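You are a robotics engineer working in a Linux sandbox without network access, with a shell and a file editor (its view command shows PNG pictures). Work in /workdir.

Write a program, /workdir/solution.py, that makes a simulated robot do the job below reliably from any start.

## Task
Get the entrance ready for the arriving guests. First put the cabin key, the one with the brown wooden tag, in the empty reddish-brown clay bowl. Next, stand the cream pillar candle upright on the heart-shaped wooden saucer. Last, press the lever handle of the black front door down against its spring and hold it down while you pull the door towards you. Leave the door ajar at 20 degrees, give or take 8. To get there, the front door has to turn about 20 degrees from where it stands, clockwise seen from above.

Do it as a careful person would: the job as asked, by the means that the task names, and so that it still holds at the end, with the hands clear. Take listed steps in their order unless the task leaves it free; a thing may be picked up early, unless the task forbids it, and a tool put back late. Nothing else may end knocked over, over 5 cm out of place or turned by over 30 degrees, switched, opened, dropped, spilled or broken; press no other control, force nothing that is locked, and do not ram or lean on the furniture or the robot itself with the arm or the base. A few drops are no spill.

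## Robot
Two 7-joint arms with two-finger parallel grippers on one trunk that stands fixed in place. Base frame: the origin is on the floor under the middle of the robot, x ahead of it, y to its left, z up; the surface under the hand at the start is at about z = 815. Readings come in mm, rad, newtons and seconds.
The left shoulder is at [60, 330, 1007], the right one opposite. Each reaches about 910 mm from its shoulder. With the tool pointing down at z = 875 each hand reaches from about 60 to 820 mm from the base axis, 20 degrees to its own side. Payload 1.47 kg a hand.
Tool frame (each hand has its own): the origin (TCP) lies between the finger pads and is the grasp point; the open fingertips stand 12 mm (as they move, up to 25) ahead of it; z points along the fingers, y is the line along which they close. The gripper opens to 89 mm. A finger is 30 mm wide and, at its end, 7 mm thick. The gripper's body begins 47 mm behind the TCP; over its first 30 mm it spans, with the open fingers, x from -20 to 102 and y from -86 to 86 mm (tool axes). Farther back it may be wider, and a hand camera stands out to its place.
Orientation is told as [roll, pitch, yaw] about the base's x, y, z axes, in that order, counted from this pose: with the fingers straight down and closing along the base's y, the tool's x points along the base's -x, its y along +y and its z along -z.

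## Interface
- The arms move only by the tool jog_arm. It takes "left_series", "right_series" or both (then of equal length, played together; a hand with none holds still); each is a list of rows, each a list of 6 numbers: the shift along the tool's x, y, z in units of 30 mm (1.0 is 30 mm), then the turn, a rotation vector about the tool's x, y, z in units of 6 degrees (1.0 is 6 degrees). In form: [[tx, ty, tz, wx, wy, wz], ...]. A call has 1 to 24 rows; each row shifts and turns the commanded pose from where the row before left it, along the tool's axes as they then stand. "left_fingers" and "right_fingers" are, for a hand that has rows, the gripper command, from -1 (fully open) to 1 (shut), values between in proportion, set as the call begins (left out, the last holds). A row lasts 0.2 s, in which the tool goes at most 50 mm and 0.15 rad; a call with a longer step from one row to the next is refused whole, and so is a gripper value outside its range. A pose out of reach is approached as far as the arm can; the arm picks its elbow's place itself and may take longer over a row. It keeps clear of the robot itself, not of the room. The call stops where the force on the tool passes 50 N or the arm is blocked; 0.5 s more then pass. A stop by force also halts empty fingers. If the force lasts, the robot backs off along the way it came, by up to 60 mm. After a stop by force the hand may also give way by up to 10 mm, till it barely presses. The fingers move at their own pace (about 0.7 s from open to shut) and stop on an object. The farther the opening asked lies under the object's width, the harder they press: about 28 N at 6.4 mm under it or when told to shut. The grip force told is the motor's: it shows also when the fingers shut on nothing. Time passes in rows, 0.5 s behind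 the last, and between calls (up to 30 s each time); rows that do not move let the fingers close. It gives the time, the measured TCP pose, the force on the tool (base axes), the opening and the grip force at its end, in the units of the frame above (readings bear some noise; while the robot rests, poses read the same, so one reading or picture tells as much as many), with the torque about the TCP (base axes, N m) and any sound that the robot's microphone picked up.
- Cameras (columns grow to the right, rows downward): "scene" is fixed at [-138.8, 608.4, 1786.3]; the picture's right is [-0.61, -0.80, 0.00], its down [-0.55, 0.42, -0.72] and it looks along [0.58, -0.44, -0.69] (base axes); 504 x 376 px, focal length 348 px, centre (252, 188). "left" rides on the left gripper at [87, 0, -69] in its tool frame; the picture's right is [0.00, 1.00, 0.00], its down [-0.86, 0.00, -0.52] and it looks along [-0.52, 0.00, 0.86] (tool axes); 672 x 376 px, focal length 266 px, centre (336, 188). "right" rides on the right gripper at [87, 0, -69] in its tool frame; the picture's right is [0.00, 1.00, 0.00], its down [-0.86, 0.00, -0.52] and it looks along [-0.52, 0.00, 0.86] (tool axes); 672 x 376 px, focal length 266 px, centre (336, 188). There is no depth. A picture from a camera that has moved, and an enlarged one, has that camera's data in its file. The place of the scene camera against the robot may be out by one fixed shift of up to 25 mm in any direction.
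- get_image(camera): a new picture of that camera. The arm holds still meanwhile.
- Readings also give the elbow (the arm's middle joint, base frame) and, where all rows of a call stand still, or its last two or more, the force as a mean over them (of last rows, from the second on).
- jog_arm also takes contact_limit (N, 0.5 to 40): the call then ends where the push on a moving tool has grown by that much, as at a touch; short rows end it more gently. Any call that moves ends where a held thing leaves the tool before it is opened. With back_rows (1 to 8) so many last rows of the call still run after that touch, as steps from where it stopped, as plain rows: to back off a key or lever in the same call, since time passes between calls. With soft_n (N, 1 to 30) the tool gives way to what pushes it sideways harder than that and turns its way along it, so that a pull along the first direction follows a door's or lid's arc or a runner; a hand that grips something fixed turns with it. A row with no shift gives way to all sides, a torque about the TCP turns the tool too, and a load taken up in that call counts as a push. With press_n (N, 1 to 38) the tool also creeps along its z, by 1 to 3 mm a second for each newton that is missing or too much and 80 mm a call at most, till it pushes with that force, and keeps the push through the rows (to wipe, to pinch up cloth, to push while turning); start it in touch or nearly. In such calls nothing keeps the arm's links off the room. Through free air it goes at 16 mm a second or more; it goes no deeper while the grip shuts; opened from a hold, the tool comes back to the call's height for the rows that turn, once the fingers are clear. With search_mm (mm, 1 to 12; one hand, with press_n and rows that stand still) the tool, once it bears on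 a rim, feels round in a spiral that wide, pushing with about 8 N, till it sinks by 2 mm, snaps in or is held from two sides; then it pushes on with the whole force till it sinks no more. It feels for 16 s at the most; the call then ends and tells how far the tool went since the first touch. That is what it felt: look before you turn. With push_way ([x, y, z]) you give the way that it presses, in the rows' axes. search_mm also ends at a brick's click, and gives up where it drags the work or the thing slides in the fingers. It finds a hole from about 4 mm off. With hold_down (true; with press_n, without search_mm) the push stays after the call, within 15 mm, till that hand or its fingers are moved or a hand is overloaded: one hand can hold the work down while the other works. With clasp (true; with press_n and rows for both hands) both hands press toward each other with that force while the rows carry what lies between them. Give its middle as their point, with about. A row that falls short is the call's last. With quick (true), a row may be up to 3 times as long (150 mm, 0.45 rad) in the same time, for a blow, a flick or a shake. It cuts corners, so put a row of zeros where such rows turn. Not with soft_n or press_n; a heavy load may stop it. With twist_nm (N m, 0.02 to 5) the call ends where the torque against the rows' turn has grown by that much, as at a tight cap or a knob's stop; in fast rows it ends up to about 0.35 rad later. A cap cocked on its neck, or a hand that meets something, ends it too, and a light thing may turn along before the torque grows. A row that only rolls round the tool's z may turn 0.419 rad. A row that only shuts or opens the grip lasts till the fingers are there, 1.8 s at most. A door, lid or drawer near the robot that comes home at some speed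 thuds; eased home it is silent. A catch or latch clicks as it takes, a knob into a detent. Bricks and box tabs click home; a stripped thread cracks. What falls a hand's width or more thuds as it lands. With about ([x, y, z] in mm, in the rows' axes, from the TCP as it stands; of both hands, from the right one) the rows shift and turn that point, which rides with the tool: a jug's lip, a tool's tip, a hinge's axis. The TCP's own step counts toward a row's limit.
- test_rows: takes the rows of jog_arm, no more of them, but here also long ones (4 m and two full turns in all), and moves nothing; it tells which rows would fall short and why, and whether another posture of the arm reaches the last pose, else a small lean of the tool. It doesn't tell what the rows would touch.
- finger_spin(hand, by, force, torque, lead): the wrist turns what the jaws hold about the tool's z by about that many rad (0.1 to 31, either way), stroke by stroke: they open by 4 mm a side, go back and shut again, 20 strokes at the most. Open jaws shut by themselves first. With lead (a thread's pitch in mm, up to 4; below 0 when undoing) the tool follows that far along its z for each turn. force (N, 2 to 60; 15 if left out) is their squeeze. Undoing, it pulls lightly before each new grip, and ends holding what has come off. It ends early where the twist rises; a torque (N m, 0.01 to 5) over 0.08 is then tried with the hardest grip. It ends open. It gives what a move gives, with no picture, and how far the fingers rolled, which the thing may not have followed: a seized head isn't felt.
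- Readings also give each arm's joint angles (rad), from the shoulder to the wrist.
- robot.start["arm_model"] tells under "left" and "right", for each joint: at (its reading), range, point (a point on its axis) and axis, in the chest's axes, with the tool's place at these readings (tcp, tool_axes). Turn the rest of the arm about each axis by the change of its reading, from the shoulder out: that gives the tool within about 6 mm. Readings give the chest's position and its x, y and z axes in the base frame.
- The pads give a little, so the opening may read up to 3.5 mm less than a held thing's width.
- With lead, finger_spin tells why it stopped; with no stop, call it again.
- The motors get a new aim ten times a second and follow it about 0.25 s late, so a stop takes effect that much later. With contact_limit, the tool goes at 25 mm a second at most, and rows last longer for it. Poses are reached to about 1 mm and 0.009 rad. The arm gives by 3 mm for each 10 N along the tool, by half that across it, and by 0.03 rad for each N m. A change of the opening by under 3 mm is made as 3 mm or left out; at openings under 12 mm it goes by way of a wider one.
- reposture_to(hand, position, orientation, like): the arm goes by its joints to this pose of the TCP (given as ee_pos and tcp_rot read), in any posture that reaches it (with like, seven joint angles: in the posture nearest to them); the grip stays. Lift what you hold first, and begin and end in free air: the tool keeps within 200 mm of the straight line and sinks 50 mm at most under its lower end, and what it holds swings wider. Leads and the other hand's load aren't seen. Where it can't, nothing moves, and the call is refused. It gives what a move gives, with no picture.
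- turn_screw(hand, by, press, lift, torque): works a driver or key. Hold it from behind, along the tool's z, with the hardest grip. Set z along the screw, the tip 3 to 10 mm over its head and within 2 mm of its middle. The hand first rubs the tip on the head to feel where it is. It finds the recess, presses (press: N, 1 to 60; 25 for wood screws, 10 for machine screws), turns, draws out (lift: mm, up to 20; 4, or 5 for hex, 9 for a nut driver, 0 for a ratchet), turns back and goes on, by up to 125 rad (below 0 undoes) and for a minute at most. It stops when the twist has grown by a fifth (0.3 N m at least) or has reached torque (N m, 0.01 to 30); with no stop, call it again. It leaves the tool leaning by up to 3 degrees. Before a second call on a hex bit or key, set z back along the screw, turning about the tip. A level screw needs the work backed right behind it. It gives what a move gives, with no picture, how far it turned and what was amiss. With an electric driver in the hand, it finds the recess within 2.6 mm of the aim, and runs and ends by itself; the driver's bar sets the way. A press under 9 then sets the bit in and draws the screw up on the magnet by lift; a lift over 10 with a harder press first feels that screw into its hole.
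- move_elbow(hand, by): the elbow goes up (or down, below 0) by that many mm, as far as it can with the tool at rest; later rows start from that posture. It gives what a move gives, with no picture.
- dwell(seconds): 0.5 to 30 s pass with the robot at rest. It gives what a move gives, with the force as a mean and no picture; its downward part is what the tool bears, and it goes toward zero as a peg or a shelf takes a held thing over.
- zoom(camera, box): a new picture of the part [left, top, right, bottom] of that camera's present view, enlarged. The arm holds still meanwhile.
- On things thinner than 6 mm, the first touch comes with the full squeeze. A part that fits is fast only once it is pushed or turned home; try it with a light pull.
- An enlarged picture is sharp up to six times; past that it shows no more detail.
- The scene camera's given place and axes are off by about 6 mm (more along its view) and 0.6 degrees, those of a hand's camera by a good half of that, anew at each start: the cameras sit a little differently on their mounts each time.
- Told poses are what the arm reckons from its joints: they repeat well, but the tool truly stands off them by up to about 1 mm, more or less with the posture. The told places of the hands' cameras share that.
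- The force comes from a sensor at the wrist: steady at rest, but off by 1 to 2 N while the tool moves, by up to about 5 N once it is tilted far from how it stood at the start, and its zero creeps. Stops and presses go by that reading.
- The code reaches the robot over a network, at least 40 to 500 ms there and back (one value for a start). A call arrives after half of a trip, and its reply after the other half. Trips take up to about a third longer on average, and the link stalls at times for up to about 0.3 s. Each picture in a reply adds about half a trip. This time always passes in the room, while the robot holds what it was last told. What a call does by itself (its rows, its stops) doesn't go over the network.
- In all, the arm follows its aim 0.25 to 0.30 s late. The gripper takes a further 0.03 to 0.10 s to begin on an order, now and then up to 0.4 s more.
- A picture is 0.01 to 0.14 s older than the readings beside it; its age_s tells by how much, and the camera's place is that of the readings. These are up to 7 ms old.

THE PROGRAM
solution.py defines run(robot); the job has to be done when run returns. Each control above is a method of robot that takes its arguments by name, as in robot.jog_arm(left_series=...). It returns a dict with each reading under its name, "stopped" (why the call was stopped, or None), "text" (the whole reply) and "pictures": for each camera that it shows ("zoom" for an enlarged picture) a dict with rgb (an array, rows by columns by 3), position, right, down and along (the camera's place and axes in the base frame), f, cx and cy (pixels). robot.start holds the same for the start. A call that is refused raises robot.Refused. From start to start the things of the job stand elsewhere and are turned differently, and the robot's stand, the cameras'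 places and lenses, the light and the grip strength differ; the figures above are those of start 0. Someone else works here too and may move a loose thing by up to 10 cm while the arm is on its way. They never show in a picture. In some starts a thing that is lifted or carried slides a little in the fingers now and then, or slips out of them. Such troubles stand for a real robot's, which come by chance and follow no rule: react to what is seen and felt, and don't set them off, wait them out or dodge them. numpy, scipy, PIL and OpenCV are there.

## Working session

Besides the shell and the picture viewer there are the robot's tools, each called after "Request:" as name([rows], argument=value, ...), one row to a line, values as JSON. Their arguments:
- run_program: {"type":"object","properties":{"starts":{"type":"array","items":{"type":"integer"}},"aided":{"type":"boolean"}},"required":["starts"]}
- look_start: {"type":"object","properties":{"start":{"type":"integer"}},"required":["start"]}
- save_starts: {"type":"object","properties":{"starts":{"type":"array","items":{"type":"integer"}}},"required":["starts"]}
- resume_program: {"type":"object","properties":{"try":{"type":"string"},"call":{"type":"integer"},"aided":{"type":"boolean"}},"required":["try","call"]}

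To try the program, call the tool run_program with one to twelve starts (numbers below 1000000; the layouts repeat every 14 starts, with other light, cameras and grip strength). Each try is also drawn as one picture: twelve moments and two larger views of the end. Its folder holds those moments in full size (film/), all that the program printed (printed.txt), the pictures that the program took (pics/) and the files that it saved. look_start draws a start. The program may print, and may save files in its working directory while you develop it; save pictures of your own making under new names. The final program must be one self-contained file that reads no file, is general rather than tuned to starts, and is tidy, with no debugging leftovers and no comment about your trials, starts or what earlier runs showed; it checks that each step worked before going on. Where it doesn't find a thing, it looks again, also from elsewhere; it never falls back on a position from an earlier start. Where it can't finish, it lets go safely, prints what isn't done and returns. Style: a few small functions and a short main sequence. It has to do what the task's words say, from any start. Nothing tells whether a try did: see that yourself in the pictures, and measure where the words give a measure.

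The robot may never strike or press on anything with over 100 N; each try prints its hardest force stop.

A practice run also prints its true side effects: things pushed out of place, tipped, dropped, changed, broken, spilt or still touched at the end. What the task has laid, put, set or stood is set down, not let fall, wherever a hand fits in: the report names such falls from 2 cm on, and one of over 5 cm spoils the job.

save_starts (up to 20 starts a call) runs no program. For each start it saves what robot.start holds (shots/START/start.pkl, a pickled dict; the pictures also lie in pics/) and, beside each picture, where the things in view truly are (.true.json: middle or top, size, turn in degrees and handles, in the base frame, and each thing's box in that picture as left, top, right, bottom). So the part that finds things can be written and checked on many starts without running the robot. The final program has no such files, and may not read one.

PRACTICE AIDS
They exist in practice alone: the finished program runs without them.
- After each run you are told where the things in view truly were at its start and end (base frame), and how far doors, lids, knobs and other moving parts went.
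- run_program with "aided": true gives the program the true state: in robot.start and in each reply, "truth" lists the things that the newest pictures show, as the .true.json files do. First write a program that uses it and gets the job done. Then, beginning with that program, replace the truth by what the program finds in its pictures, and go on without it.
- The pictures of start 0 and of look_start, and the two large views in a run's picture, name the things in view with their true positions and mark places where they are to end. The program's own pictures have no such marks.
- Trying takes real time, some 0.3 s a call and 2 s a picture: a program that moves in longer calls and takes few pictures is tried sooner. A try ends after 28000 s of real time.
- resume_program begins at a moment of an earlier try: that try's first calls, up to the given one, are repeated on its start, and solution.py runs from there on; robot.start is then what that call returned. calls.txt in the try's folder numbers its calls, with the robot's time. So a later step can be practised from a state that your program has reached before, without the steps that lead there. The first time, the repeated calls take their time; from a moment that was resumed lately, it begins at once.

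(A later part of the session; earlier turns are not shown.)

```bash
cd /workdir && cat dev/p_job.py; cat dev/p_log.py
```

```text
# ---------------------------------------------------------------- at the table

def look_from(hand, spot, yaw):
    travel(hand, np.array(spot, float), yaw, opening=OPEN)
    return View(hand)


def things_in(view, scene):
    """The places of the things that show; the key's is None when it lies in the bowl."""
    seen = {}
    for name in THINGS:
        place = find(view, name, scene.get(name))
        if place:
            seen[name] = place
            if name == "candle":
                view.hide_candle(place.xy, place.z)
    if "bowl" in seen and key_shows_in(view, seen["bowl"]):
        seen["key"] = None
    return seen


def survey(hand, scene, *wanted):
    """Look over the table, from one side after another, until the wanted things are in the scene afresh."""
    seen = {}
    for lookout in LOOKOUTS:
        view = look_from(hand, *lookout)
        seen.update(things_in(view, scene))
        scene.update(seen)
        missing = [name for name in THINGS if name not in (seen if name in wanted else scene)]
        if not missing:
            return view
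    raise Failed("cannot see the " + " or the ".join(missing))


def come_down_on(hand, scene, name, go_above, lowest, **options):
    """Hover until the thing is seen to lie still, then go down to a touch or to `lowest` over its foot."""
    been_down = False
    for _ in range(8):
        go_above(scene[name])
        before = scene.pop(name)
        seen = find(View(hand), name, before)
        require(seen, f"lost sight of the {name}")
        scene[name] = seen
        if distance(seen.xy, before.xy) > 6:
            been_down = False
            continue
        go_above(seen)
        height = hand.pose()[0][2]
        hand.to_height(seen.z + lowest, contact_limit=3, **options)
        if been_down or still_there(View(hand), name, seen):     # if in doubt, the view from above decides
            return
        been_down = True
        hand.to_height(height)
    raise Failed(f"the {name} does not lie still")


def pick_up(hand, scene, name, go_above, height, opening):
    come_down_on(hand, scene, name, go_above, height, opening=opening)
    require(hand.pose()[0][2] < scene[name].z + height + 14, f"something is in the way of the {name}")
    hand.grip(0)
    hand.taken_at = hand.pose()[0], wrist_yaw(hand)
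    require(hand.holds(name), f"missed the {name}")
    hand.to_height(TABLE + height + LIFT, step=10)
    require(hand.holds(name), f"the {name} slipped out")


def let_go(hand):
    """Open the fingers and draw them back clear of the things."""
    hand.grip(min(OPEN, max(1.45 * hand.read("grip_width"), 40)))
    hand.taken_at = None
    hand.draw_back(max(HOVER - hand.pose()[0][2], 0))


def put_back(hand):
    """After a failed attempt: set down what is still held where it came from, and let go."""
    if hand.taken_at and (hand.holds("key") or hand.holds("candle")):
        position, yaw = hand.taken_at
        if distance(position, hand.pose()[0]) > 5:
            travel(hand, position + LIFT * UP, yaw, step=20)
            hand.to_height(position[2] - 3, contact_limit=3)
    let_go(hand)


def room_for_hand(key, candle_xy):
    """The gap between the candle and the hand (body, knuckles, camera, motor) when that is down at the key."""
    offset = (candle_xy - key.xy) @ rot("z", key.yaw)[:2, :2] - (6, 0)
    boxes = [((-24, -50), (24, 50)), ((-6, -70), (6, 70)), ((0, -14), (105, 14)), ((-57, -25), (0, 25))]
    return min(distance(offset, np.clip(offset, *box)) for box in boxes) - CANDLE_RADIUS


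def free_spot(view, scene):
    """The nearest bare patch of the table where the candle is out of the way."""
    candle = scene["candle"].xy
    patch = np.array(arc(20) + arc(44))
    for shift in sorted(grid(*[np.arange(-160, 161, 10.0)] * 2), key=np.linalg.norm):
        spot = candle + shift
        if (room_for_hand(scene["key"], spot) > 22 and distance(spot, scene["bowl"].xy) > 118
                and distance(spot, scene["saucer"].xy) > 105 and spot[0] < SHELF_X + 90):
            bare = likeness(view.colour(np.array([[at(spot + p, TABLE) for p in patch]]))[0], TABLE_TOP) > 0.3
            if np.all(bare | (np.linalg.norm(shift + patch, axis=1) < 46)):
                return spot
    raise Failed("the candle is in the way of the key and there is no room for it elsewhere")


def pick_up_candle(hand, scene, yaw):
    if distance(scene["candle"].xy, scene["saucer"].xy) < 45:
        scene["candle"] = scene["candle"]._replace(z=TABLE + SAUCER_HEIGHT)
    pick_up(hand, scene, "candle", lambda candle: travel(hand, at(candle.xy, HOVER), yaw, opening=OPEN),
            CANDLE_GRIP, OPEN)


def carry_candle(hand, scene, xy):
    """Low over the table, unless the bowl is in the way."""
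    way = np.linspace(hand.pose()[0][:2], xy, 20)
    over_bowl = min(distance(point, scene["bowl"].xy) for point in way) < BOWL_RADIUS + CANDLE_RADIUS + 4
    height = HOVER if over_bowl else TABLE + CANDLE_GRIP + LIFT
    hand.follow([hand.pose()] + [(at(point, height), hand.pose()[1]) for point in way[[0, -1, -1]]], step=15)
    require(hand.holds("candle"), "the candle slipped out")


def set_candle_aside(hand, scene, view):
    spot = free_spot(view, scene)
    pick_up_candle(hand, scene, wrist_yaw(hand))
    carry_candle(hand, scene, spot)
    hand.to_height(TABLE + CANDLE_GRIP - 4, contact_limit=3)
    let_go(hand)


def put_key_in_bowl(hand, scene):
    def above_key(key):
        require(room_for_hand(key, scene["candle"].xy) > 7, "the candle is in the way of the key")
        travel(hand, at(key.xy + 6 * heading(key.yaw), HOVER), key.yaw - 180, opening=OPEN)

    def above_bowl(bowl):
        travel(hand, at(bowl.xy + 22 * heading(-90), TABLE + 108), -90, KEY_TILT, height=HOVER + 20, step=25)
        require(hand.holds("key"), "the key slipped out")

    view = survey(hand, scene, "key", "bowl", "candle")
    if scene["key"] is None:
        return
    if room_for_hand(scene["key"], scene["candle"].xy) < 10:
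        set_candle_aside(hand, scene, view)
        survey(hand, scene, "key", "candle")
    pick_up(hand, scene, "key", above_key, 27, 44)
    come_down_on(hand, scene, "bowl", above_bowl, 40)
    let_go(hand)
    require(key_shows_in(View(hand), scene["bowl"]), "the key is not in the bowl")


def stand_candle_on_saucer(hand, scene):
    survey(hand, scene, "candle")
    pick_up_candle(hand, scene, scene["saucer"].yaw)     # at this yaw the heart's lobes show beside the candle
    come_down_on(hand, scene, "saucer", lambda saucer: carry_candle(hand, scene, saucer.xy), CANDLE_GRIP + 4)
    let_go(hand)
    view, saucer = View(hand), scene["saucer"]
    candle = find(view, "candle", saucer._replace(z=TABLE + SAUCER_HEIGHT))
    require(candle and distance(candle.xy, saucer.xy) < 14, "the candle does not stand in the saucer's middle")
    view.hide_candle(candle.xy, candle.z)
    require(still_there(view, "saucer", saucer), "the saucer is not under the candle")
    travel(hand, np.array(LOOKOUTS[0][0], float), wrist_yaw(hand))


def pick_up_fallen_candle(hand, scene, fallen):
    """Look at both of its ends, then take it by the middle with the wick on the camera's side."""
    def above(candle, towards_end=5):
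        travel(hand, at(candle.xy + towards_end * heading(candle.yaw), HOVER), candle.yaw - 180, opening=OPEN)

    def wick_shows(candle):
        above(candle, 25)
        return wick_contrast(View(hand), candle)

    scene["fallen candle"] = max(fallen, fallen._replace(yaw=fallen.yaw + 180), key=wick_shows)
    pick_up(hand, scene, "fallen candle", above, CANDLE_RADIUS + 3, OPEN)


def tip_candle_up(hand, bowl, saucer):
    """Lay the candle between bowl and saucer, grip it near its top at a slant and swing it up over its foot."""
    yaw = np.degrees(np.arctan2(*(bowl.xy - saucer.xy)[::-1]))
    middle, top = ((bowl.xy + saucer.xy) / 2 - shift * heading(yaw) for shift in (10, 30))
    travel(hand, at(middle, TABLE + 80), yaw, height=TABLE + 98, step=20)
    hand.to_height(TABLE + 30, contact_limit=3)
    require(hand.holds("candle") and hand.pose()[0][2] < TABLE + 50, "cannot lay the candle down")
    hand.grip(OPEN)
    swing = [(at(top, TABLE + heading(tip) @ (35, 80)), upright(yaw, tip - 30)) for tip in range(0, 91, 5)]
    hand.move(*swing[0])
    hand.grip(0)
    require(not hand.follow(swing) and hand.holds("candle"), "cannot swing the candle up")
    hand.to_height(TABLE + 60, contact_limit=3)
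    let_go(hand)


def clear_up(hand, scene):
    """After a failed attempt at the table: empty the hand, and stand the candle up if it has fallen over."""
    put_back(hand)
    views = [look_from(hand, *lookout) for lookout in LOOKOUTS[2::-1]]
    fallen, score = search_table(views, "fallen candle")
    if score > max(FOUND["fallen candle"], search_table(views, "candle")[1]):
        print("The candle has fallen over.")
        scene.update(things_in(views[-1], scene))
        require("bowl" in scene and "saucer" in scene, "cannot see where to stand the candle up")
        try:
            pick_up_fallen_candle(hand, scene, fallen)
            tip_candle_up(hand, scene["bowl"], scene["saucer"])
        finally:
            put_back(hand)


# ---------------------------------------------------------------- at the door

def door_axes(yaw, pressed=0.0):
    """Tool axes for the lever: slanting down at the door, the camera on the hinge's side."""
    return rot("z", yaw) @ rot("x", -pressed) @ rot("y", -35) @ upright(-90)


def on_lever(door, pressed=0.0):
    spindle = at(door.xy, door.z)
    return spindle + rot("z", door.yaw) @ rot("x", -pressed) @ LEVER_GRIP, door_axes(door.yaw, pressed)


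def swung(door, angle):
    """The door's place once it has turned clockwise by the angle."""
    shift = (rot("z", door.yaw) - rot("z", door.yaw - angle)) @ HINGE
    return Place(door.xy + shift[:2], door.z, door.yaw - angle)


def eased(first, last, count):
    return first + (last - first) * (1 - np.cos(np.linspace(0, np.pi, count))) / 2


def face_door(hand):
    """Take the left hand away from the table, in a posture from which it can work the lever."""
    orientation = Rotation.from_matrix(door_axes(35) @ FINGERS_DOWN).as_euler("xyz").tolist()
    hand.reply = hand.robot.reposture_to(hand=hand.side, position=[400, 350, 1150], orientation=orientation,
                                         like=[0, -0.8, 0, 2.4, 0, 1, 1.9])
    require(not hand.reply["stopped"], "the left arm was stopped on its way")


def find_door(hand):
    """The place of the shut door, from two pictures of its lever and the corner of its pane."""
    views = []
    for spot, yaw in (((400, 350, 1150), 35), ((410, 580, 1150), 0), ((440, 400, 1190), 20), ((440, 620, 1120), -10)):
        hand.move(spot, door_axes(yaw), opening=30)
        views.append(View(hand))
        if len(views) > 1:
            rough, _ = search(views[-2:], "door", Place((730, 380), LEVER_HEIGHT, 0), (100, 120, 6, 2))
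            door, score = search(views[-2:], "door", rough, (20, 15, 18, 6))
            if score > FOUND["door"]:
                return door
    raise Failed("cannot see the door's lever")


def door_angle(hand, shut):
    """How far the door is seen to stand open, looked at from two distances if need be."""
    angles = np.arange(-2, 45, 0.5)
    for _ in range(2):
        view = View(hand)
        scores = match([view], "door", np.array([np.r_[swung(shut, angle)] for angle in angles]), 2.0)
        if search([view], "door", swung(shut, angles[scores.argmax()]), (15, 15, 6, 3))[1] > 0.4:
            return angles[scores.argmax()]
        hand.draw_back(40)
    raise Failed("cannot see how far the door is open")


def grip_lever(hand, door):
    """Shut the fingers on the lever, giving way to it; return the door's place as felt."""
    position, axes = on_lever(door)
    hand.move(position - 90 * axes[:, 2], axes, opening=55)
    require(not hand.move(position, contact_limit=8), "something is in the way of the lever")
    hand.grip(0, soft_n=3)
    require(hand.holds("lever"), "missed the lever")
    give = hand.pose()[0] - position
    return Place(door.xy + give[:2], door.z + give[2], door.yaw)


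def felt_angles(hand, door):
    """How far the hand on the lever has pressed it, and how far it has swung the door."""
    position = hand.pose()[0]
    pressed = np.degrees(np.arcsin(np.clip((on_lever(door)[0][2] - position[2]) / LEVER_GRIP[1], 0, 1)))
    return pressed, min(np.arange(-45, 45, 0.2), key=lambda a: distance(on_lever(swung(door, a), pressed)[0], position))


def turn_door(hand, door, angle):
    """Press the lever down, swing the door by the angle, ease the lever up again and let go."""
    door = grip_lever(hand, door)
    stopped = hand.follow([hand.pose()] + [on_lever(door, pressed) for pressed in eased(0, LEVER_TRAVEL, 14)])
    stopped = stopped or hand.move(*on_lever(door, LEVER_TRAVEL), step=3)     # makes up for the give of the arm
    if not stopped and hand.holds("lever") and felt_angles(hand, door)[0] > 0.75 * LEVER_TRAVEL:
        hand.follow([on_lever(swung(door, turned), LEVER_TRAVEL) for turned in eased(0, angle, 24)])
    require(hand.holds("lever"), "the lever slipped out")
    pressed, turned = felt_angles(hand, door)
    door = swung(door, turned)
    hand.follow([hand.pose()] + [on_lever(door, up) for up in eased(pressed, 4, 14)])
    hand.move(*on_lever(door), step=0.5)
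    leave_lever(hand)


def leave_lever(hand):
    if hand.pose()[0][2] < LEVER_HEIGHT + 70:
        hand.grip(55)
        hand.draw_back(130)


def set_door_ajar(hand, scene):
    angle = door_angle(hand, scene["door"]) if "door" in scene else 0.0
    if angle < 2:
        scene["door"], angle = find_door(hand), 0.0
    if abs(angle - AJAR) > 4:
        turn_door(hand, swung(scene["door"], angle), AJAR - angle)
        angle = door_angle(hand, scene["door"])
        require(abs(angle - AJAR) <= 4, f"the door stands open by {angle:.0f} degrees")


# ---------------------------------------------------------------- the job

def succeeds(robot, step, recover, attempts):
    for _ in range(attempts):
        try:
            step()
            return True
        except (Failed, robot.Refused) as trouble:
            print("Attempt given up:", trouble)
            with contextlib.suppress(Failed, robot.Refused):
                recover()
    return False


def run(robot):
    right, left, scene = Hand(robot, "right"), Hand(robot, "left"), {}
    steps = [("left arm out of the way", lambda: face_door(left), lambda: None, 2),
             ("key in the bowl", lambda: put_key_in_bowl(right, scene), lambda: clear_up(right, scene), 10),
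             ("candle on the saucer", lambda: stand_candle_on_saucer(right, scene), lambda: clear_up(right, scene), 10),
             ("door ajar", lambda: set_door_ajar(left, scene), lambda: leave_lever(left), 3)]
    for done, (_, *step) in enumerate(steps):
        if not succeeds(robot, *step):
            print("Not done:", ", ".join(name for name, *_ in steps[done:]))
            return
    print("The key is in the bowl, the candle on the saucer and the door ajar.")


# ---------------------------------------------------------------- development log
_n = [0]
np.set_printoptions(suppress=True)
def _log(*a):
    with open("log.txt", "a") as f: print(*a, file=f)
_jog = Hand.jog
def jog(self, rows, opening=None, **o):
    import sys
    r = _jog(self, rows, opening, **o)
    f = sys._getframe(1); names = []
    while f and len(names) < 6: names.append(f.f_code.co_name); f = f.f_back
    who = [n for n in names if n not in ("follow", "move", "jog", "succeeds", "run", "<lambda>")][:2]
    _log(f"{self.reply['t']:.1f} {'/'.join(who)} {self.read('ee_pos').round()} w{self.read('grip_width')} g{self.read('gripper_force'):.0f} F{self.read('wrist_force').round()} {(r or '')[:90]}"
         + "".join(" | " + l[:100] for l in self.reply["text"].split("\n") if "sound" in l or "hear" in l))
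    return r
Hand.jog = jog
_init = View.__init__
_rec = []
class _Rob:
    def __init__(s, r): s.r = r
    def get_image(s, camera): return s.r
def init(self, hand):
    import sys
    reply = hand.robot.get_image(camera=hand.side)
    fake = Hand.__new__(Hand); fake.robot = _Rob(reply); fake.side = hand.side; fake.reply = hand.reply
    _init(self, fake); _n[0] += 1; self.n = _n[0]
    pic = dict(reply["pictures"][hand.side]); pic["rgb"] = cv2.imencode(".png", pic["rgb"])[1]
    f = sys._getframe(1); names = []
    while f and len(names) < 3: names.append(f.f_code.co_name); f = f.f_back
    self.rec = dict(n=self.n, side=hand.side, pic=pic, truth=reply.get("truth"), who=names, searches=[],
                    reply={k: v for k, v in hand.reply.items() if k not in ("pictures", "truth", "text", "arm_model")})
    _rec.append(self.rec)
View.__init__ = init
_search = search
def search(views, name, near, reach):
    p, s = _search(views, name, near, reach)
    views[-1].rec["searches"].append((name, np.r_[near], reach, np.r_[p], s))
    _log(f"   v{views[-1].n} {name} r{reach[0]} {np.r_[p].round(1)} {s:.2f}"); return p, s
_run = run
def run(robot):
    import pickle
    try: _run(robot)
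    finally: pickle.dump(_rec, open("views.pkl", "wb"))
_req = require
def require(c, why):
    if not c: _log("FAILED", why)
    _req(c, why)
_angle = door_angle
def door_angle(hand, shut):
    a = _angle(hand, shut); _log("door angle", a); return a
```

Request:
run_program(starts=[153,154,156,157,159,160], aided=true)

```text
start 153: the program ran to its end; ended at 245 s after 103 calls; force stops 0; side effects: none; picture: runs/017_start153/film.png
truly, at the start (base frame, mm): cabin key middle [382.0, -217.0, 822.0], turned -148.0 degrees; clay bowl top [389.0, -400.0, 819.0], turned 90.0 degrees; pillar candle middle [505.0, -75.0, 865.0], turned 13.0 degrees; heart saucer middle [378.0, -88.0, 821.0], turned -148.0 degrees; front door middle [722.0, 650.0, 999.0], turned to 0.0 degrees (shut 0.0, open 100.0); red wine bottle middle [620.0, -80.0, 1450.0], turned -94.0 degrees; clay bowl middle [389.0, -400.0, 843.0], turned 90.0 degrees; wax firelighter middle [505.0, -345.0, 829.0], turned -89.0 degrees; wax firelighter middle [539.0, -345.0, 829.0], turned -91.0 degrees; wax firelighter middle [504.0, -390.0, 829.0], turned -91.0 degrees; wax firelighter middle [575.0, -344.0, 829.0], turned -92.0 degrees; wax firelighter middle [540.0, -388.0, 829.0], turned -89.0 degrees; firelighter tin middle [539.0, -390.0, 830.0], turned -90.0 degrees
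truly, at the end (base frame, mm): cabin key middle [386.0, -384.0, 854.0], turned 90.0 degrees; pillar candle middle [367.0, -86.0, 877.0], turned -150.0 degrees; heart saucer middle [366.0, -89.0, 821.0], turned -147.0 degrees; front door middle [722.0, 650.0, 999.0], turned to 0.0 degrees (shut 0.0, open 100.0); front door lever middle [722.0, 362.0, 1021.0], turned to -0.0 degrees (shut 0.0, open 40.0); clay bowl middle [387.0, -403.0, 843.0], turned 91.0 degrees; wax firelighter middle [505.0, -345.0, 829.0], turned -89.0 degrees; red wine bottle middle [620.0, -80.0, 1450.0], turned -94.0 degrees; wax firelighter middle [539.0, -345.0, 829.0], turned -91.0 degrees; wax firelighter middle [504.0, -390.0, 829.0], turned -91.0 degrees; wax firelighter middle [575.0, -344.0, 829.0], turned -92.0 degrees; wax firelighter middle [540.0, -388.0, 829.0], turned -89.0 degrees; firelighter tin middle [539.0, -390.0, 830.0], turned -90.0 degrees; wax firelighter middle [506.0, -434.0, 829.0], turned -89.0 degrees; wax firelighter middle [575.0, -388.0, 829.0], turned -94.0 degrees; wax firelighter middle [540.0, -433.0, 829.0], turned -89.0 degrees
truly, parts that move: front door turns from 0 (shut) to 100 (open) degrees: 0 at the start, 0 to 0 on the way, 0 at the end; front door lever turns from 0 (shut) to 40 (open) degrees: -0 at the start, -0 to -0 on the way, -0 at the end
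Attempt given up: dropped candle 62
The candle has fallen over.
The key is in the bowl, the candle on the saucer and the door ajar.

start 154: the program ran to its end; ended at 253 s after 124 calls; force stops 0; side effects: none; picture: runs/017_start154/film.png
truly, at the start (base frame, mm): cabin key middle [367.0, -211.0, 822.0], turned -39.0 degrees; clay bowl top [389.0, -350.0, 819.0], turned 90.0 degrees; pillar candle middle [498.0, -136.0, 865.0], turned 104.0 degrees; heart saucer middle [394.0, -50.0, 821.0], turned 90.0 degrees; front door middle [722.0, 700.0, 999.0], turned to 0.0 degrees (shut 0.0, open 100.0); red wine bottle middle [620.0, -120.0, 1450.0], turned -94.0 degrees; red wine bottle middle [620.0, -30.0, 1450.0], turned -94.0 degrees; red wine bottle middle [620.0, -210.0, 1450.0], turned -102.0 degrees; wax firelighter middle [505.0, -295.0, 829.0], turned -89.0 degrees; clay bowl middle [389.0, -350.0, 843.0], turned 90.0 degrees; front door lever middle [722.0, 411.0, 1021.0], turned to -0.0 degrees (shut 0.0, open 40.0); red wine bottle middle [620.0, -300.0, 1450.0], turned -96.0 degrees; wax firelighter middle [539.0, -295.0, 829.0], turned -91.0 degrees; wax firelighter middle [504.0, -340.0, 829.0], turned -91.0 degrees; wax firelighter middle [575.0, -294.0, 829.0], turned -92.0 degrees; wax firelighter middle [540.0, -339.0, 829.0], turned -89.0 degrees
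truly, at the end (base frame, mm): cabin key middle [442.0, -162.0, 822.0], turned -40.0 degrees; clay bowl top [389.0, -350.0, 819.0], turned 90.0 degrees; pillar candle middle [499.0, -96.0, 865.0], turned 102.0 degrees; heart saucer middle [394.0, -50.0, 821.0], turned 90.0 degrees; front door middle [722.0, 700.0, 999.0], turned to 0.0 degrees (shut 0.0, open 100.0); clay bowl middle [389.0, -350.0, 843.0], turned 90.0 degrees; front door lever middle [722.0, 411.0, 1021.0], turned to -0.0 degrees (shut 0.0, open 40.0); wax firelighter middle [505.0, -295.0, 829.0], turned -89.0 degrees; red wine bottle middle [620.0, -210.0, 1450.0], turned -102.0 degrees; red wine bottle middle [620.0, -120.0, 1450.0], turned -94.0 degrees; wax firelighter middle [539.0, -295.0, 829.0], turned -91.0 degrees; wax firelighter middle [504.0, -340.0, 829.0], turned -91.0 degrees; red wine bottle middle [620.0, -300.0, 1450.0], turned -96.0 degrees; wax firelighter middle [540.0, -339.0, 829.0], turned -89.0 degrees; wax firelighter middle [575.0, -294.0, 829.0], turned -92.0 degrees; firelighter tin middle [539.0, -340.0, 830.0], turned -90.0 degrees
truly, parts that move: front door turns from 0 (shut) to 100 (open) degrees: 0 at the start, 0 to 0 on the way, 0 at the end; front door lever turns from 0 (shut) to 40 (open) degrees: -0 at the start, -0 to -0 on the way, -0 at the end
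Attempt given up: the candle is in the way of the key
Attempt given up: dropped candle 50
Attempt given up: the candle is in the way of the key and there is no room for it elsewhere
Attempt given up: the candle is in the way of the key and there is no room for it elsewhere
Attempt given up: the candle is in the way of the key and there is no room for it elsewhere
Attempt given up: the candle is in the way of the key and there is no room for it elsewhere
Attempt given up: the candle is in the way of the key and there is no room for it elsewhere
Attempt given up: the candle is in the way of the key and there is no room for it elsewhere
Attempt given up: the candle is in the way of the key and there is no room for it elsewhere
Attempt given up: the candle is in the way of the key and there is no room for it elsewhere
Not done: key in the bowl, candle on the saucer, door ajar

start 156: the program ran to its end; ended at 165 s after 77 calls; force stops 0; side effects: none; picture: runs/017_start156/film.png
truly, at the start (base frame, mm): cabin key middle [380.0, -221.0, 822.0], turned 90.0 degrees; clay bowl top [430.0, -371.0, 819.0], turned 90.0 degrees; pillar candle middle [466.0, -233.0, 865.0], turned -111.0 degrees; heart saucer middle [387.0, -41.0, 821.0], turned -57.0 degrees; front door middle [722.0, 750.0, 999.0], turned to 0.0 degrees (shut 0.0, open 100.0); red wine bottle middle [620.0, -69.0, 1450.0], turned -94.0 degrees; red wine bottle middle [620.0, 20.0, 1450.0], turned -94.0 degrees; red wine bottle middle [621.0, -160.0, 1450.0], turned -102.0 degrees; red wine bottle middle [620.0, -250.0, 1450.0], turned -96.0 degrees; front door lever middle [722.0, 462.0, 1021.0], turned to -0.0 degrees (shut 0.0, open 40.0); white wine bottle middle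 [621.0, -360.0, 1450.0], turned -85.0 degrees
truly, at the end (base frame, mm): cabin key middle [431.0, -356.0, 853.0], turned 90.0 degrees; clay bowl top [432.0, -373.0, 819.0], turned 90.0 degrees; pillar candle middle [388.0, -40.0, 877.0], turned -113.0 degrees; heart saucer middle [387.0, -41.0, 821.0], turned -57.0 degrees; front door middle [722.0, 750.0, 999.0], turned to 0.0 degrees (shut 0.0, open 100.0); front door lever middle [722.0, 462.0, 1021.0], turned to -0.0 degrees (shut 0.0, open 40.0); clay bowl middle [432.0, -373.0, 843.0], turned 90.0 degrees; red wine bottle middle [621.0, -160.0, 1450.0], turned -102.0 degrees; red wine bottle middle [620.0, -250.0, 1450.0], turned -96.0 degrees; red wine bottle middle [620.0, -69.0, 1450.0], turned -94.0 degrees; wax firelighter middle [546.0, -316.0, 829.0], turned -89.0 degrees; wax firelighter middle [580.0, -316.0, 829.0], turned -91.0 degrees; wax firelighter middle [545.0, -360.0, 829.0], turned -91.0 degrees; white wine bottle middle [621.0, -360.0, 1450.0], turned -85.0 degrees; red wine bottle middle [620.0, 20.0, 1450.0], turned -94.0 degrees; wax firelighter middle [581.0, -359.0, 829.0], turned -89.0 degrees
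truly, parts that move: front door turns from 0 (shut) to 100 (open) degrees: 0 at the start, 0 to 0 on the way, 0 at the end; front door lever turns from 0 (shut) to 40 (open) degrees: -0 at the start, -0 to -0 on the way, -0 at the end
Attempt given up: dropped candle 61
The key is in the bowl, the candle on the saucer and the door ajar.

start 157: the program ran to its end; ended at 206 s after 91 calls; force stops 0; side effects: none; picture: runs/017_start157/film.png
truly, at the start (base frame, mm): cabin key middle [380.0, -156.0, 822.0], turned 90.0 degrees; clay bowl top [430.0, -306.0, 819.0], turned 90.0 degrees; pillar candle middle [497.0, -142.0, 865.0], turned 94.0 degrees; heart saucer middle [489.0, -23.0, 821.0], turned 64.0 degrees; front door middle [722.0, 700.0, 999.0], turned to 0.0 degrees (shut 0.0, open 100.0); red wine bottle middle [620.0, -30.0, 1450.0], turned -94.0 degrees; red wine bottle middle [620.0, -119.0, 1450.0], turned -94.0 degrees; clay bowl middle [430.0, -306.0, 843.0], turned 90.0 degrees; wax firelighter middle [546.0, -251.0, 829.0], turned -89.0 degrees; wax firelighter middle [580.0, -251.0, 829.0], turned -91.0 degrees; wax firelighter middle [545.0, -295.0, 829.0], turned -91.0 degrees; wax firelighter middle [616.0, -250.0, 829.0], turned -92.0 degrees; wax firelighter middle [581.0, -294.0, 829.0], turned -89.0 degrees
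truly, at the end (base frame, mm): cabin key middle [430.0, -289.0, 853.0], turned 90.0 degrees; clay bowl top [430.0, -306.0, 819.0], turned 90.0 degrees; pillar candle middle [472.0, -1.0, 877.0], turned 90.0 degrees; heart saucer middle [483.0, -6.0, 821.0], turned 61.0 degrees; front door middle [722.0, 700.0, 999.0], turned to 0.0 degrees (shut 0.0, open 100.0); clay bowl middle [430.0, -306.0, 843.0], turned 90.0 degrees; front door lever middle [722.0, 412.0, 1021.0], turned to -0.0 degrees (shut 0.0, open 40.0); wax firelighter middle [546.0, -251.0, 829.0], turned -89.0 degrees; red wine bottle middle [620.0, -119.0, 1450.0], turned -94.0 degrees; wax firelighter middle [545.0, -295.0, 829.0], turned -91.0 degrees; wax firelighter middle [580.0, -251.0, 829.0], turned -91.0 degrees; wax firelighter middle [546.0, -340.0, 829.0], turned -89.0 degrees; wax firelighter middle [581.0, -294.0, 829.0], turned -89.0 degrees; red wine bottle middle [620.0, -30.0, 1450.0], turned -94.0 degrees; firelighter tin middle [580.0, -296.0, 830.0], turned -90.0 degrees; wax firelighter middle [616.0, -250.0, 829.0], turned -92.0 degrees
truly, parts that move: front door turns from 0 (shut) to 100 (open) degrees: 0 at the start, 0 to 0 on the way, 0 at the end; front door lever turns from 0 (shut) to 40 (open) degrees: -0 at the start, -0 to -0 on the way, -0 at the end
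Attempt given up: the candle slipped out
Attempt given up: the candle slipped out
Attempt given up: dropped candle 65
The key is in the bowl, the candle on the saucer and the door ajar.

start 159: the program ran to its end; ended at 269 s after 121 calls; force stops 0; side effects: none; picture: runs/017_start159/film.png
truly, at the start (base frame, mm): cabin key middle [380.0, -239.0, 822.0], turned 90.0 degrees; clay bowl top [430.0, -389.0, 819.0], turned 90.0 degrees; pillar candle middle [454.0, -220.0, 865.0], turned 36.0 degrees; heart saucer middle [473.0, -35.0, 821.0], turned 25.0 degrees; front door middle [722.0, 700.0, 999.0], turned to 0.0 degrees (shut 0.0, open 100.0); red wine bottle middle [620.0, -119.0, 1450.0], turned -94.0 degrees; red wine bottle middle [621.0, -210.0, 1450.0], turned -102.0 degrees; red wine bottle middle [620.0, -30.0, 1450.0], turned -94.0 degrees; red wine bottle middle [620.0, -300.0, 1450.0], turned -96.0 degrees; clay bowl middle [430.0, -389.0, 843.0], turned 90.0 degrees; wax firelighter middle [546.0, -334.0, 829.0], turned -89.0 degrees; wax firelighter middle [580.0, -334.0, 829.0], turned -91.0 degrees; wax firelighter middle [545.0, -378.0, 829.0], turned -91.0 degrees
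truly, at the end (base frame, mm): cabin key middle [431.0, -372.0, 853.0], turned 89.0 degrees; clay bowl top [430.0, -389.0, 819.0], turned 90.0 degrees; pillar candle middle [468.0, -32.0, 877.0], turned -173.0 degrees; heart saucer middle [473.0, -35.0, 821.0], turned 25.0 degrees; front door middle [722.0, 700.0, 999.0], turned to 0.0 degrees (shut 0.0, open 100.0); front door lever middle [722.0, 412.0, 1021.0], turned to -0.0 degrees (shut 0.0, open 40.0); red wine bottle middle [621.0, -210.0, 1450.0], turned -102.0 degrees; red wine bottle middle [620.0, -119.0, 1450.0], turned -94.0 degrees; clay bowl middle [430.0, -389.0, 843.0], turned 90.0 degrees; red wine bottle middle [620.0, -300.0, 1450.0], turned -96.0 degrees; wax firelighter middle [546.0, -334.0, 829.0], turned -89.0 degrees; red wine bottle middle [620.0, -30.0, 1450.0], turned -94.0 degrees; wax firelighter middle [580.0, -334.0, 829.0], turned -91.0 degrees; wax firelighter middle [545.0, -378.0, 829.0], turned -91.0 degrees; wax firelighter middle [581.0, -377.0, 829.0], turned -89.0 degrees; wax firelighter middle [616.0, -333.0, 829.0], turned -92.0 degrees
truly, parts that move: front door turns from 0 (shut) to 100 (open) degrees: 0 at the start, 0 to 0 on the way, 0 at the end; front door lever turns from 0 (shut) to 40 (open) degrees: -0 at the start, -0 to -0 on the way, -0 at the end
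Attempt given up: dropped candle 49
The candle has fallen over.
Attempt given up: the candle slipped out
The key is in the bowl, the candle on the saucer and the door ajar.

start 160: the program ran to its end; ended at 712 s after 286 calls; force stops 0; side effects: none; picture: runs/017_start160/film.png
truly, at the start (base frame, mm): cabin key middle [394.0, -136.0, 822.0], turned 3.0 degrees; clay bowl top [430.0, -379.0, 819.0], turned 90.0 degrees; pillar candle middle [345.0, -239.0, 865.0], turned 174.0 degrees; heart saucer middle [448.0, -25.0, 821.0], turned -77.0 degrees; front door middle [722.0, 700.0, 999.0], turned to 0.0 degrees (shut 0.0, open 100.0); red wine bottle middle [620.0, -30.0, 1450.0], turned -94.0 degrees; red wine bottle middle [620.0, -120.0, 1450.0], turned -94.0 degrees; red wine bottle middle [620.0, -210.0, 1450.0], turned -102.0 degrees; wax firelighter middle [546.0, -324.0, 829.0], turned -89.0 degrees; clay bowl middle [430.0, -379.0, 843.0], turned 90.0 degrees; red wine bottle middle [620.0, -300.0, 1450.0], turned -96.0 degrees; wax firelighter middle [580.0, -324.0, 829.0], turned -91.0 degrees
truly, at the end (base frame, mm): cabin key middle [429.0, -362.0, 853.0], turned 91.0 degrees; clay bowl top [430.0, -380.0, 819.0], turned 90.0 degrees; pillar candle middle [395.0, -178.0, 865.0], turned 167.0 degrees; heart saucer middle [448.0, -25.0, 821.0], turned -77.0 degrees; front door middle [722.0, 700.0, 999.0], turned to 0.0 degrees (shut 0.0, open 100.0); front door lever middle [722.0, 411.0, 1021.0], turned to -0.0 degrees (shut 0.0, open 40.0); clay bowl middle [430.0, -380.0, 843.0], turned 90.0 degrees; red wine bottle middle [620.0, -210.0, 1450.0], turned -102.0 degrees; red wine bottle middle [620.0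, -120.0, 1450.0], turned -94.0 degrees; red wine bottle middle [620.0, -300.0, 1450.0], turned -96.0 degrees; wax firelighter middle [546.0, -324.0, 829.0], turned -89.0 degrees; red wine bottle middle [620.0, -30.0, 1450.0], turned -94.0 degrees; wax firelighter middle [580.0, -324.0, 829.0], turned -91.0 degrees; wax firelighter middle [545.0, -369.0, 829.0], turned -91.0 degrees; wax firelighter middle [581.0, -368.0, 829.0], turned -89.0 degrees; wax firelighter middle [616.0, -323.0, 829.0], turned -92.0 degrees
truly, parts that move: front door turns from 0 (shut) to 100 (open) degrees: 0 at the start, 0 to 0 on the way, 0 at the end; front door lever turns from 0 (shut) to 40 (open) degrees: -0 at the start, -0 to -0 on the way, -0 at the end
Attempt given up: dropped candle 51
Attempt given up: lost sight of the saucer
Attempt given up: lost sight of the saucer
Attempt given up: the candle slipped out
Attempt given up: lost sight of the saucer
Attempt given up: lost sight of the saucer
Attempt given up: lost sight of the saucer
Attempt given up: lost sight of the saucer
Attempt given up: lost sight of the saucer
Attempt given up: lost sight of the saucer
Attempt given up: the candle slipped out
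Not done: candle on the saucer, door ajar
```

```bash
cd /workdir && cut -c1-170 runs/017_start160/log.txt | sed -n 1,130p
```

```text
8.4 travel/look_from [ 370. -180. 1145.] w89.0 g0 F[0. 0. 0.] 
   v1 candle r200 [ 348.5 -237.9  815.     0. ] 0.49
   v1 bowl r200 [ 433.8 -379.4  815.     0. ] 0.75
   v1 saucer r200 [ 450.1  -26.9  815.  -166.6] 0.77
   v1 key r200 [ 365.6 -139.2  815.     3.2] 0.61
14.7 travel/look_from [ 410.  -50. 1120.] w89.0 g0 F[0. 0. 0.] 
   v2 candle r200 [ 348.  -241.2  815.     0. ] 0.61
   v2 bowl r200 [ 434.2 -379.2  815.     0. ] 0.66
   v2 bowl r15 [ 434.5 -379.   815.     1.4] 0.67
   v2 saucer r200 [ 450.   -26.7  815.  -166.8] 0.75
   v2 saucer r15 [ 450.   -26.7  815.  -166.9] 0.75
   v2 key r200 [ 366.6 -137.6  815.     1.8] 0.49
   v2 key r15 [ 366.5 -137.7  815.     1.8] 0.49
22.3 travel/come_down_on [ 348. -242.  965.] w89.0 g0 F[0. 0. 0.] 
   v3 candle r200 [ 345.1 -240.3  815.     0. ] 0.42
   v3 candle r15 [ 345.1 -240.3  815.   -10. ] 0.42
24.5 travel/come_down_on [ 346. -241.  966.] w89.0 g0 F[ 0. -0.  1.] 
27.8 to_height/come_down_on [ 345. -240.  902.] w89.0 g0 F[-0.  0.  0.] 
   v4 candle r7 [ 345.4 -240.5  815.    -5.6] 0.48
30.7 grip/pick_up [ 345. -240.  902.] w63.7 g28 F[-0.  0.  0.] 
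32.5 to_height/pick_up [ 345. -240.  948.] w63.7 g28 F[ 0.  0. -3.] 
34.4 carry_candle/set_candle_aside [ 397. -240.  948.] w63.7 g27 F[ 0.  0. -3.] 
35.6 carry_candle/set_candle_aside [ 415. -241.  948.] w89.0 g0 F[ 0. -0.  0.] 
INJECT candle 51
37.5 grip/let_go [ 415. -241.  948.] w89.0 g0 F[0. 0. 0.] 
38.8 draw_back/let_go [ 415. -241.  966.] w89.0 g0 F[-0.  0. -0.] 
41.4 travel/look_from [ 410. -310. 1119.] w89.0 g0 F[ 0. -0.  0.] 
45.1 travel/look_from [ 410.  -50. 1120.] w89.0 g0 F[-0. -0.  0.] 
48.1 travel/look_from [ 370. -180. 1145.] w89.0 g0 F[ 0.  0. -0.] 
   v7 fallen candle r200 [ 394.  -259.   815.   -62.3] 0.28
   v7 candle r200 [ 389.  -249.7  815.     0. ] 0.58
52.9 travel/look_from [ 371. -180. 1145.] w89.0 g0 F[-0. -0.  0.] 
   v8 candle r200 [ 389.2 -249.8  815.     0. ] 0.61
   v8 candle r15 [ 360.1 -244.4  815.    -5.5] 0.23
   v8 bowl r200 [ 433.8 -379.2  815.     0. ] 0.75
   v8 bowl r15 [ 434.  -379.   815.    -3.5] 0.76
   v8 saucer r200 [ 450.   -26.9  815.  -166.6] 0.79
   v8 saucer r15 [ 450.   -26.7  815.  -167.2] 0.79
   v8 key r200 [ 365.5 -139.   815.     3.1] 0.61
   v8 key r15 [ 365.6 -139.2  815.     3.2] 0.61
64.9 travel/above_key [ 372. -139.  966.] w89.0 g0 F[ 0. -0.  0.] 
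   v9 key r200 [ 361.6 -136.8  815.     2.5] 0.70
   v9 key r15 [ 361.7 -136.8  815.     2.5] 0.70
67.1 travel/above_key [ 368. -136.  964.] w89.0 g0 F[ 0. -0.  0.] 
72.8 to_height/come_down_on [ 368. -137.  842.] w44.5 g0 F[0. 0. 0.] 
   v10 key r7 [ 362.3 -133.3  815.     0.6] 0.24
75.4 grip/pick_up [ 368. -137.  842.] w28.2 g28 F[0. 0. 0.] 
77.4 to_height/pick_up [ 368. -137.  887.] w28.2 g28 F[ 0.  0. -0.] 
82.7 travel/above_bowl [ 434. -401.  923.] w28.2 g28 F[ 0.  0. -0.] 
   v11 bowl r200 [ 428.  -381.6  815.     0. ] 0.52
   v11 bowl r15 [ 427.9 -381.1  815.    -8.9] 0.54
85.0 travel/above_bowl [ 428. -403.  923.] w28.2 g28 F[0. 0. 0.] 
   v12 bowl r200 [ 428.1 -380.8  815.     0. ] 0.55
   v12 bowl r15 [ 428.2 -380.8  815.    -4.4] 0.57
87.2 travel/above_bowl [ 428. -403.  924.] w28.2 g28 F[-0.  0.  0.] 
90.4 to_height/come_down_on [ 428. -403.  873.] w28.2 g28 F[-0.  0.  0.] stopped in row 5 (right hand): the force on the tool changed by as much as was asked; the 
   v13 bowl r7 [ 428.5 -380.1  815.     0.6] 0.67
93.3 grip/let_go [ 428. -403.  873.] w40.6 g0 F[-0.  0.  0.] 
95.5 draw_back/let_go [ 428. -435.  960.] w40.6 g0 F[-0.  0.  0.] 
100.7 travel/look_from [ 369. -180. 1144.] w89.0 g0 F[-0.  0.  0.] 
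   v15 candle r200 [ 390.8 -248.3  815.     0. ] 0.51
   v15 candle r15 [ 390.8 -248.3  815.     5.5] 0.51
   v15 bowl r200 [ 432.8 -379.9  815.     0. ] 0.63
   v15 bowl r15 [ 433.  -379.6  815.    -5.2] 0.64
   v15 saucer r200 [ 450.4  -27.   815.  -166.5] 0.72
   v15 saucer r15 [ 450.4  -26.8  815.  -167. ] 0.72
   v15 key r200 [ 436.7 -407.4  815.    74.2] 0.35
   v15 key r15 [ 349.5 -148.7  815.     6.7] 0.00
112.8 travel/come_down_on [ 391. -248.  964.] w89.0 g0 F[0. 0. 0.] 
   v16 candle r200 [ 384.  -247.8  815.     0. ] 0.50
   v16 candle r15 [ 384.  -247.8  815.    15.5] 0.50
115.2 travel/come_down_on [ 384. -248.  966.] w89.0 g0 F[0. 0. 0.] 
   v17 candle r200 [ 384.2 -248.   815.     0. ] 0.59
   v17 candle r15 [ 384.1 -248.   815.    25.5] 0.60
117.5 travel/come_down_on [ 384. -247.  965.] w89.0 g0 F[-0. -0.  0.] 
120.8 to_height/come_down_on [ 384. -248.  903.] w89.0 g0 F[-0.  0.  0.] 
   v18 candle r7 [ 382.2 -248.   815.    21.1] 0.34
123.7 grip/pick_up [ 383. -248.  903.] w63.7 g28 F[-0. -0.  0.] 
125.5 to_height/pick_up [ 384. -248.  948.] w63.7 g28 F[ 0.  0. -3.] 
130.0 carry_candle/come_down_on [450. -26. 948.] w63.7 g28 F[ 0. -0. -2.] 
   v19 saucer r200 [480.4 -15.  815.  -93.4] 0.28
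   v19 saucer r15 [ 443.9  -26.4  815.  -167.3] 0.23
FAILED lost sight of the saucer
139.4 travel/put_back [ 384. -248.  949.] w63.7 g28 F[ 0. -0. -2.] 
142.4 to_height/put_back [ 384. -248.  904.] w63.7 g28 F[ 0.  0. -2.] stopped in row 4 (right hand): the force on the tool changed by as much as was asked; the 
144.7 grip/let_go [ 384. -248.  904.] w89.0 g0 F[0. 0. 0.] 
146.5 draw_back/let_go [ 384. -248.  966.] w89.0 g0 F[0. 0. 0.] 
154.1 travel/look_from [ 411. -309. 1119.] w89.0 g0 F[0. 0. 0.] 
157.8 travel/look_from [ 409.  -51. 1120.] w89.0 g0 F[ 0. -0.  1.] 
160.8 travel/look_from [ 371. -180. 1144.] w89.0 g0 F[ 0. -0.  0.] 
   v22 fallen candle r200 [ 395.2 -257.9  815.   -65.2] 0.29
   v22 candle r200 [ 389.3 -248.1  815.     0. ] 0.60
166.8 travel/look_from [ 370. -180. 1146.] w89.0 g0 F[0. 0. 0.] 
   v23 candle r200 [ 389.3 -248.6  815.     0. ] 0.58
   v23 candle r15 [ 389.1 -248.4  815.    30.6] 0.58
   v23 bowl r200 [ 432.9 -380.1  815.     0. ] 0.68
   v23 bowl r15 [ 433.1 -379.8  815.   -12.9] 0.68
   v23 saucer r200 [ 450.1  -27.   815.  -166.3] 0.77
   v23 key r200 [ 436.4 -409.   815.    74.5] 0.38
179.8 travel/come_down_on [ 389. -248.  964.] w89.0 g0 F[0. 0. 1.] 
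   v24 candle r200 [ 384.2 -246.6  815.     0. ] 0.57
   v24 candle r15 [ 384.2 -246.6  815.    40.4] 0.57
182.2 travel/come_down_on [ 384. -247.  965.] w89.0 g0 F[0. 0. 0.] 
185.5 to_height/come_down_on [ 384. -247.  903.] w89.0 g0 F[0. 0. 0.] 
   v25 candle r7 [ 383.3 -246.1  815.    36.6] 0.36
188.5 grip/pick_up [ 384. -247.  903.] w63.7 g28 F[ 1. -0.  0.] 
190.4 to_height/pick_up [ 384. -247.  949.] w63.7 g28 F[ 0.  0. -3.] 
194.9 carry_candle/come_down_on [450. -27. 947.] w63.7 g28 F[ 0.  0. -2.] 
   v26 saucer r200 [ 365.2 -303.3  815.   138.9] 0.24
   v26 saucer r15 [ 444.9  -26.7  815.  -166. ] 0.15
FAILED lost sight of the saucer
204.1 travel/put_back [ 384. -247.  949.] w63.7 g28 F[ 0.  0. -2.] 
207.2 to_height/put_back [ 384. -247.  903.] w63.7 g27 F[ 0. -0. -2.] stopped in row 4 (right hand): the force on the tool changed by as much as was asked; the 
209.2 grip/let_go [ 384. -247.  903.] w89.0 g0 F[ 0. -0.  0.] 
211.1 draw_back/let_go [ 384. -247.  966.] w89.0 g0 F[ 0. -0.  0.] 
218.6 travel/look_from [ 410. -309. 1119.] w89.0 g0 F[0. 0. 0.] 
222.3 travel/look_from [ 409.  -50. 1119.] w89.0 g0 F[0. 0. 1.] 
225.2 travel/look_from [ 370. -180. 1145.] w89.0 g0 F[0. 0. 1.] 
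   v29 fallen candle r200 [ 394.  -256.4  815.   -62.1] 0.27
   v29 candle r200 [ 389.  -247.1  815.     0. ] 0.58
231.3 travel/look_from [ 371. -180. 1145.] w89.0 g0 F[0. 0. 1.] 
   v30 candle r200 [ 389.7 -248.   815.     0. ] 0.65
   v30 candle r15 [ 389.7 -248.   815.    30.4] 0.65
   v30 bowl r200 [ 434.7 -380.7  815.     0. ] 0.67
   v30 bowl r15 [ 433.6 -379.8  815.   -12.8] 0.68
   v30 saucer r200 [ 450.2  -27.1  815.  -166.9] 0.80
   v30 key r200 [ 437.3 -407.1  815.    74.7] 0.39
244.2 travel/come_down_on [ 387. -248.  966.] w89.0 g0 F[0. 0. 1.] 
   v31 candle r200 [ 384.  -245.5  815.     0. ] 0.57
   v31 candle r15 [ 384.1 -245.5  815.    31.8] 0.56
```

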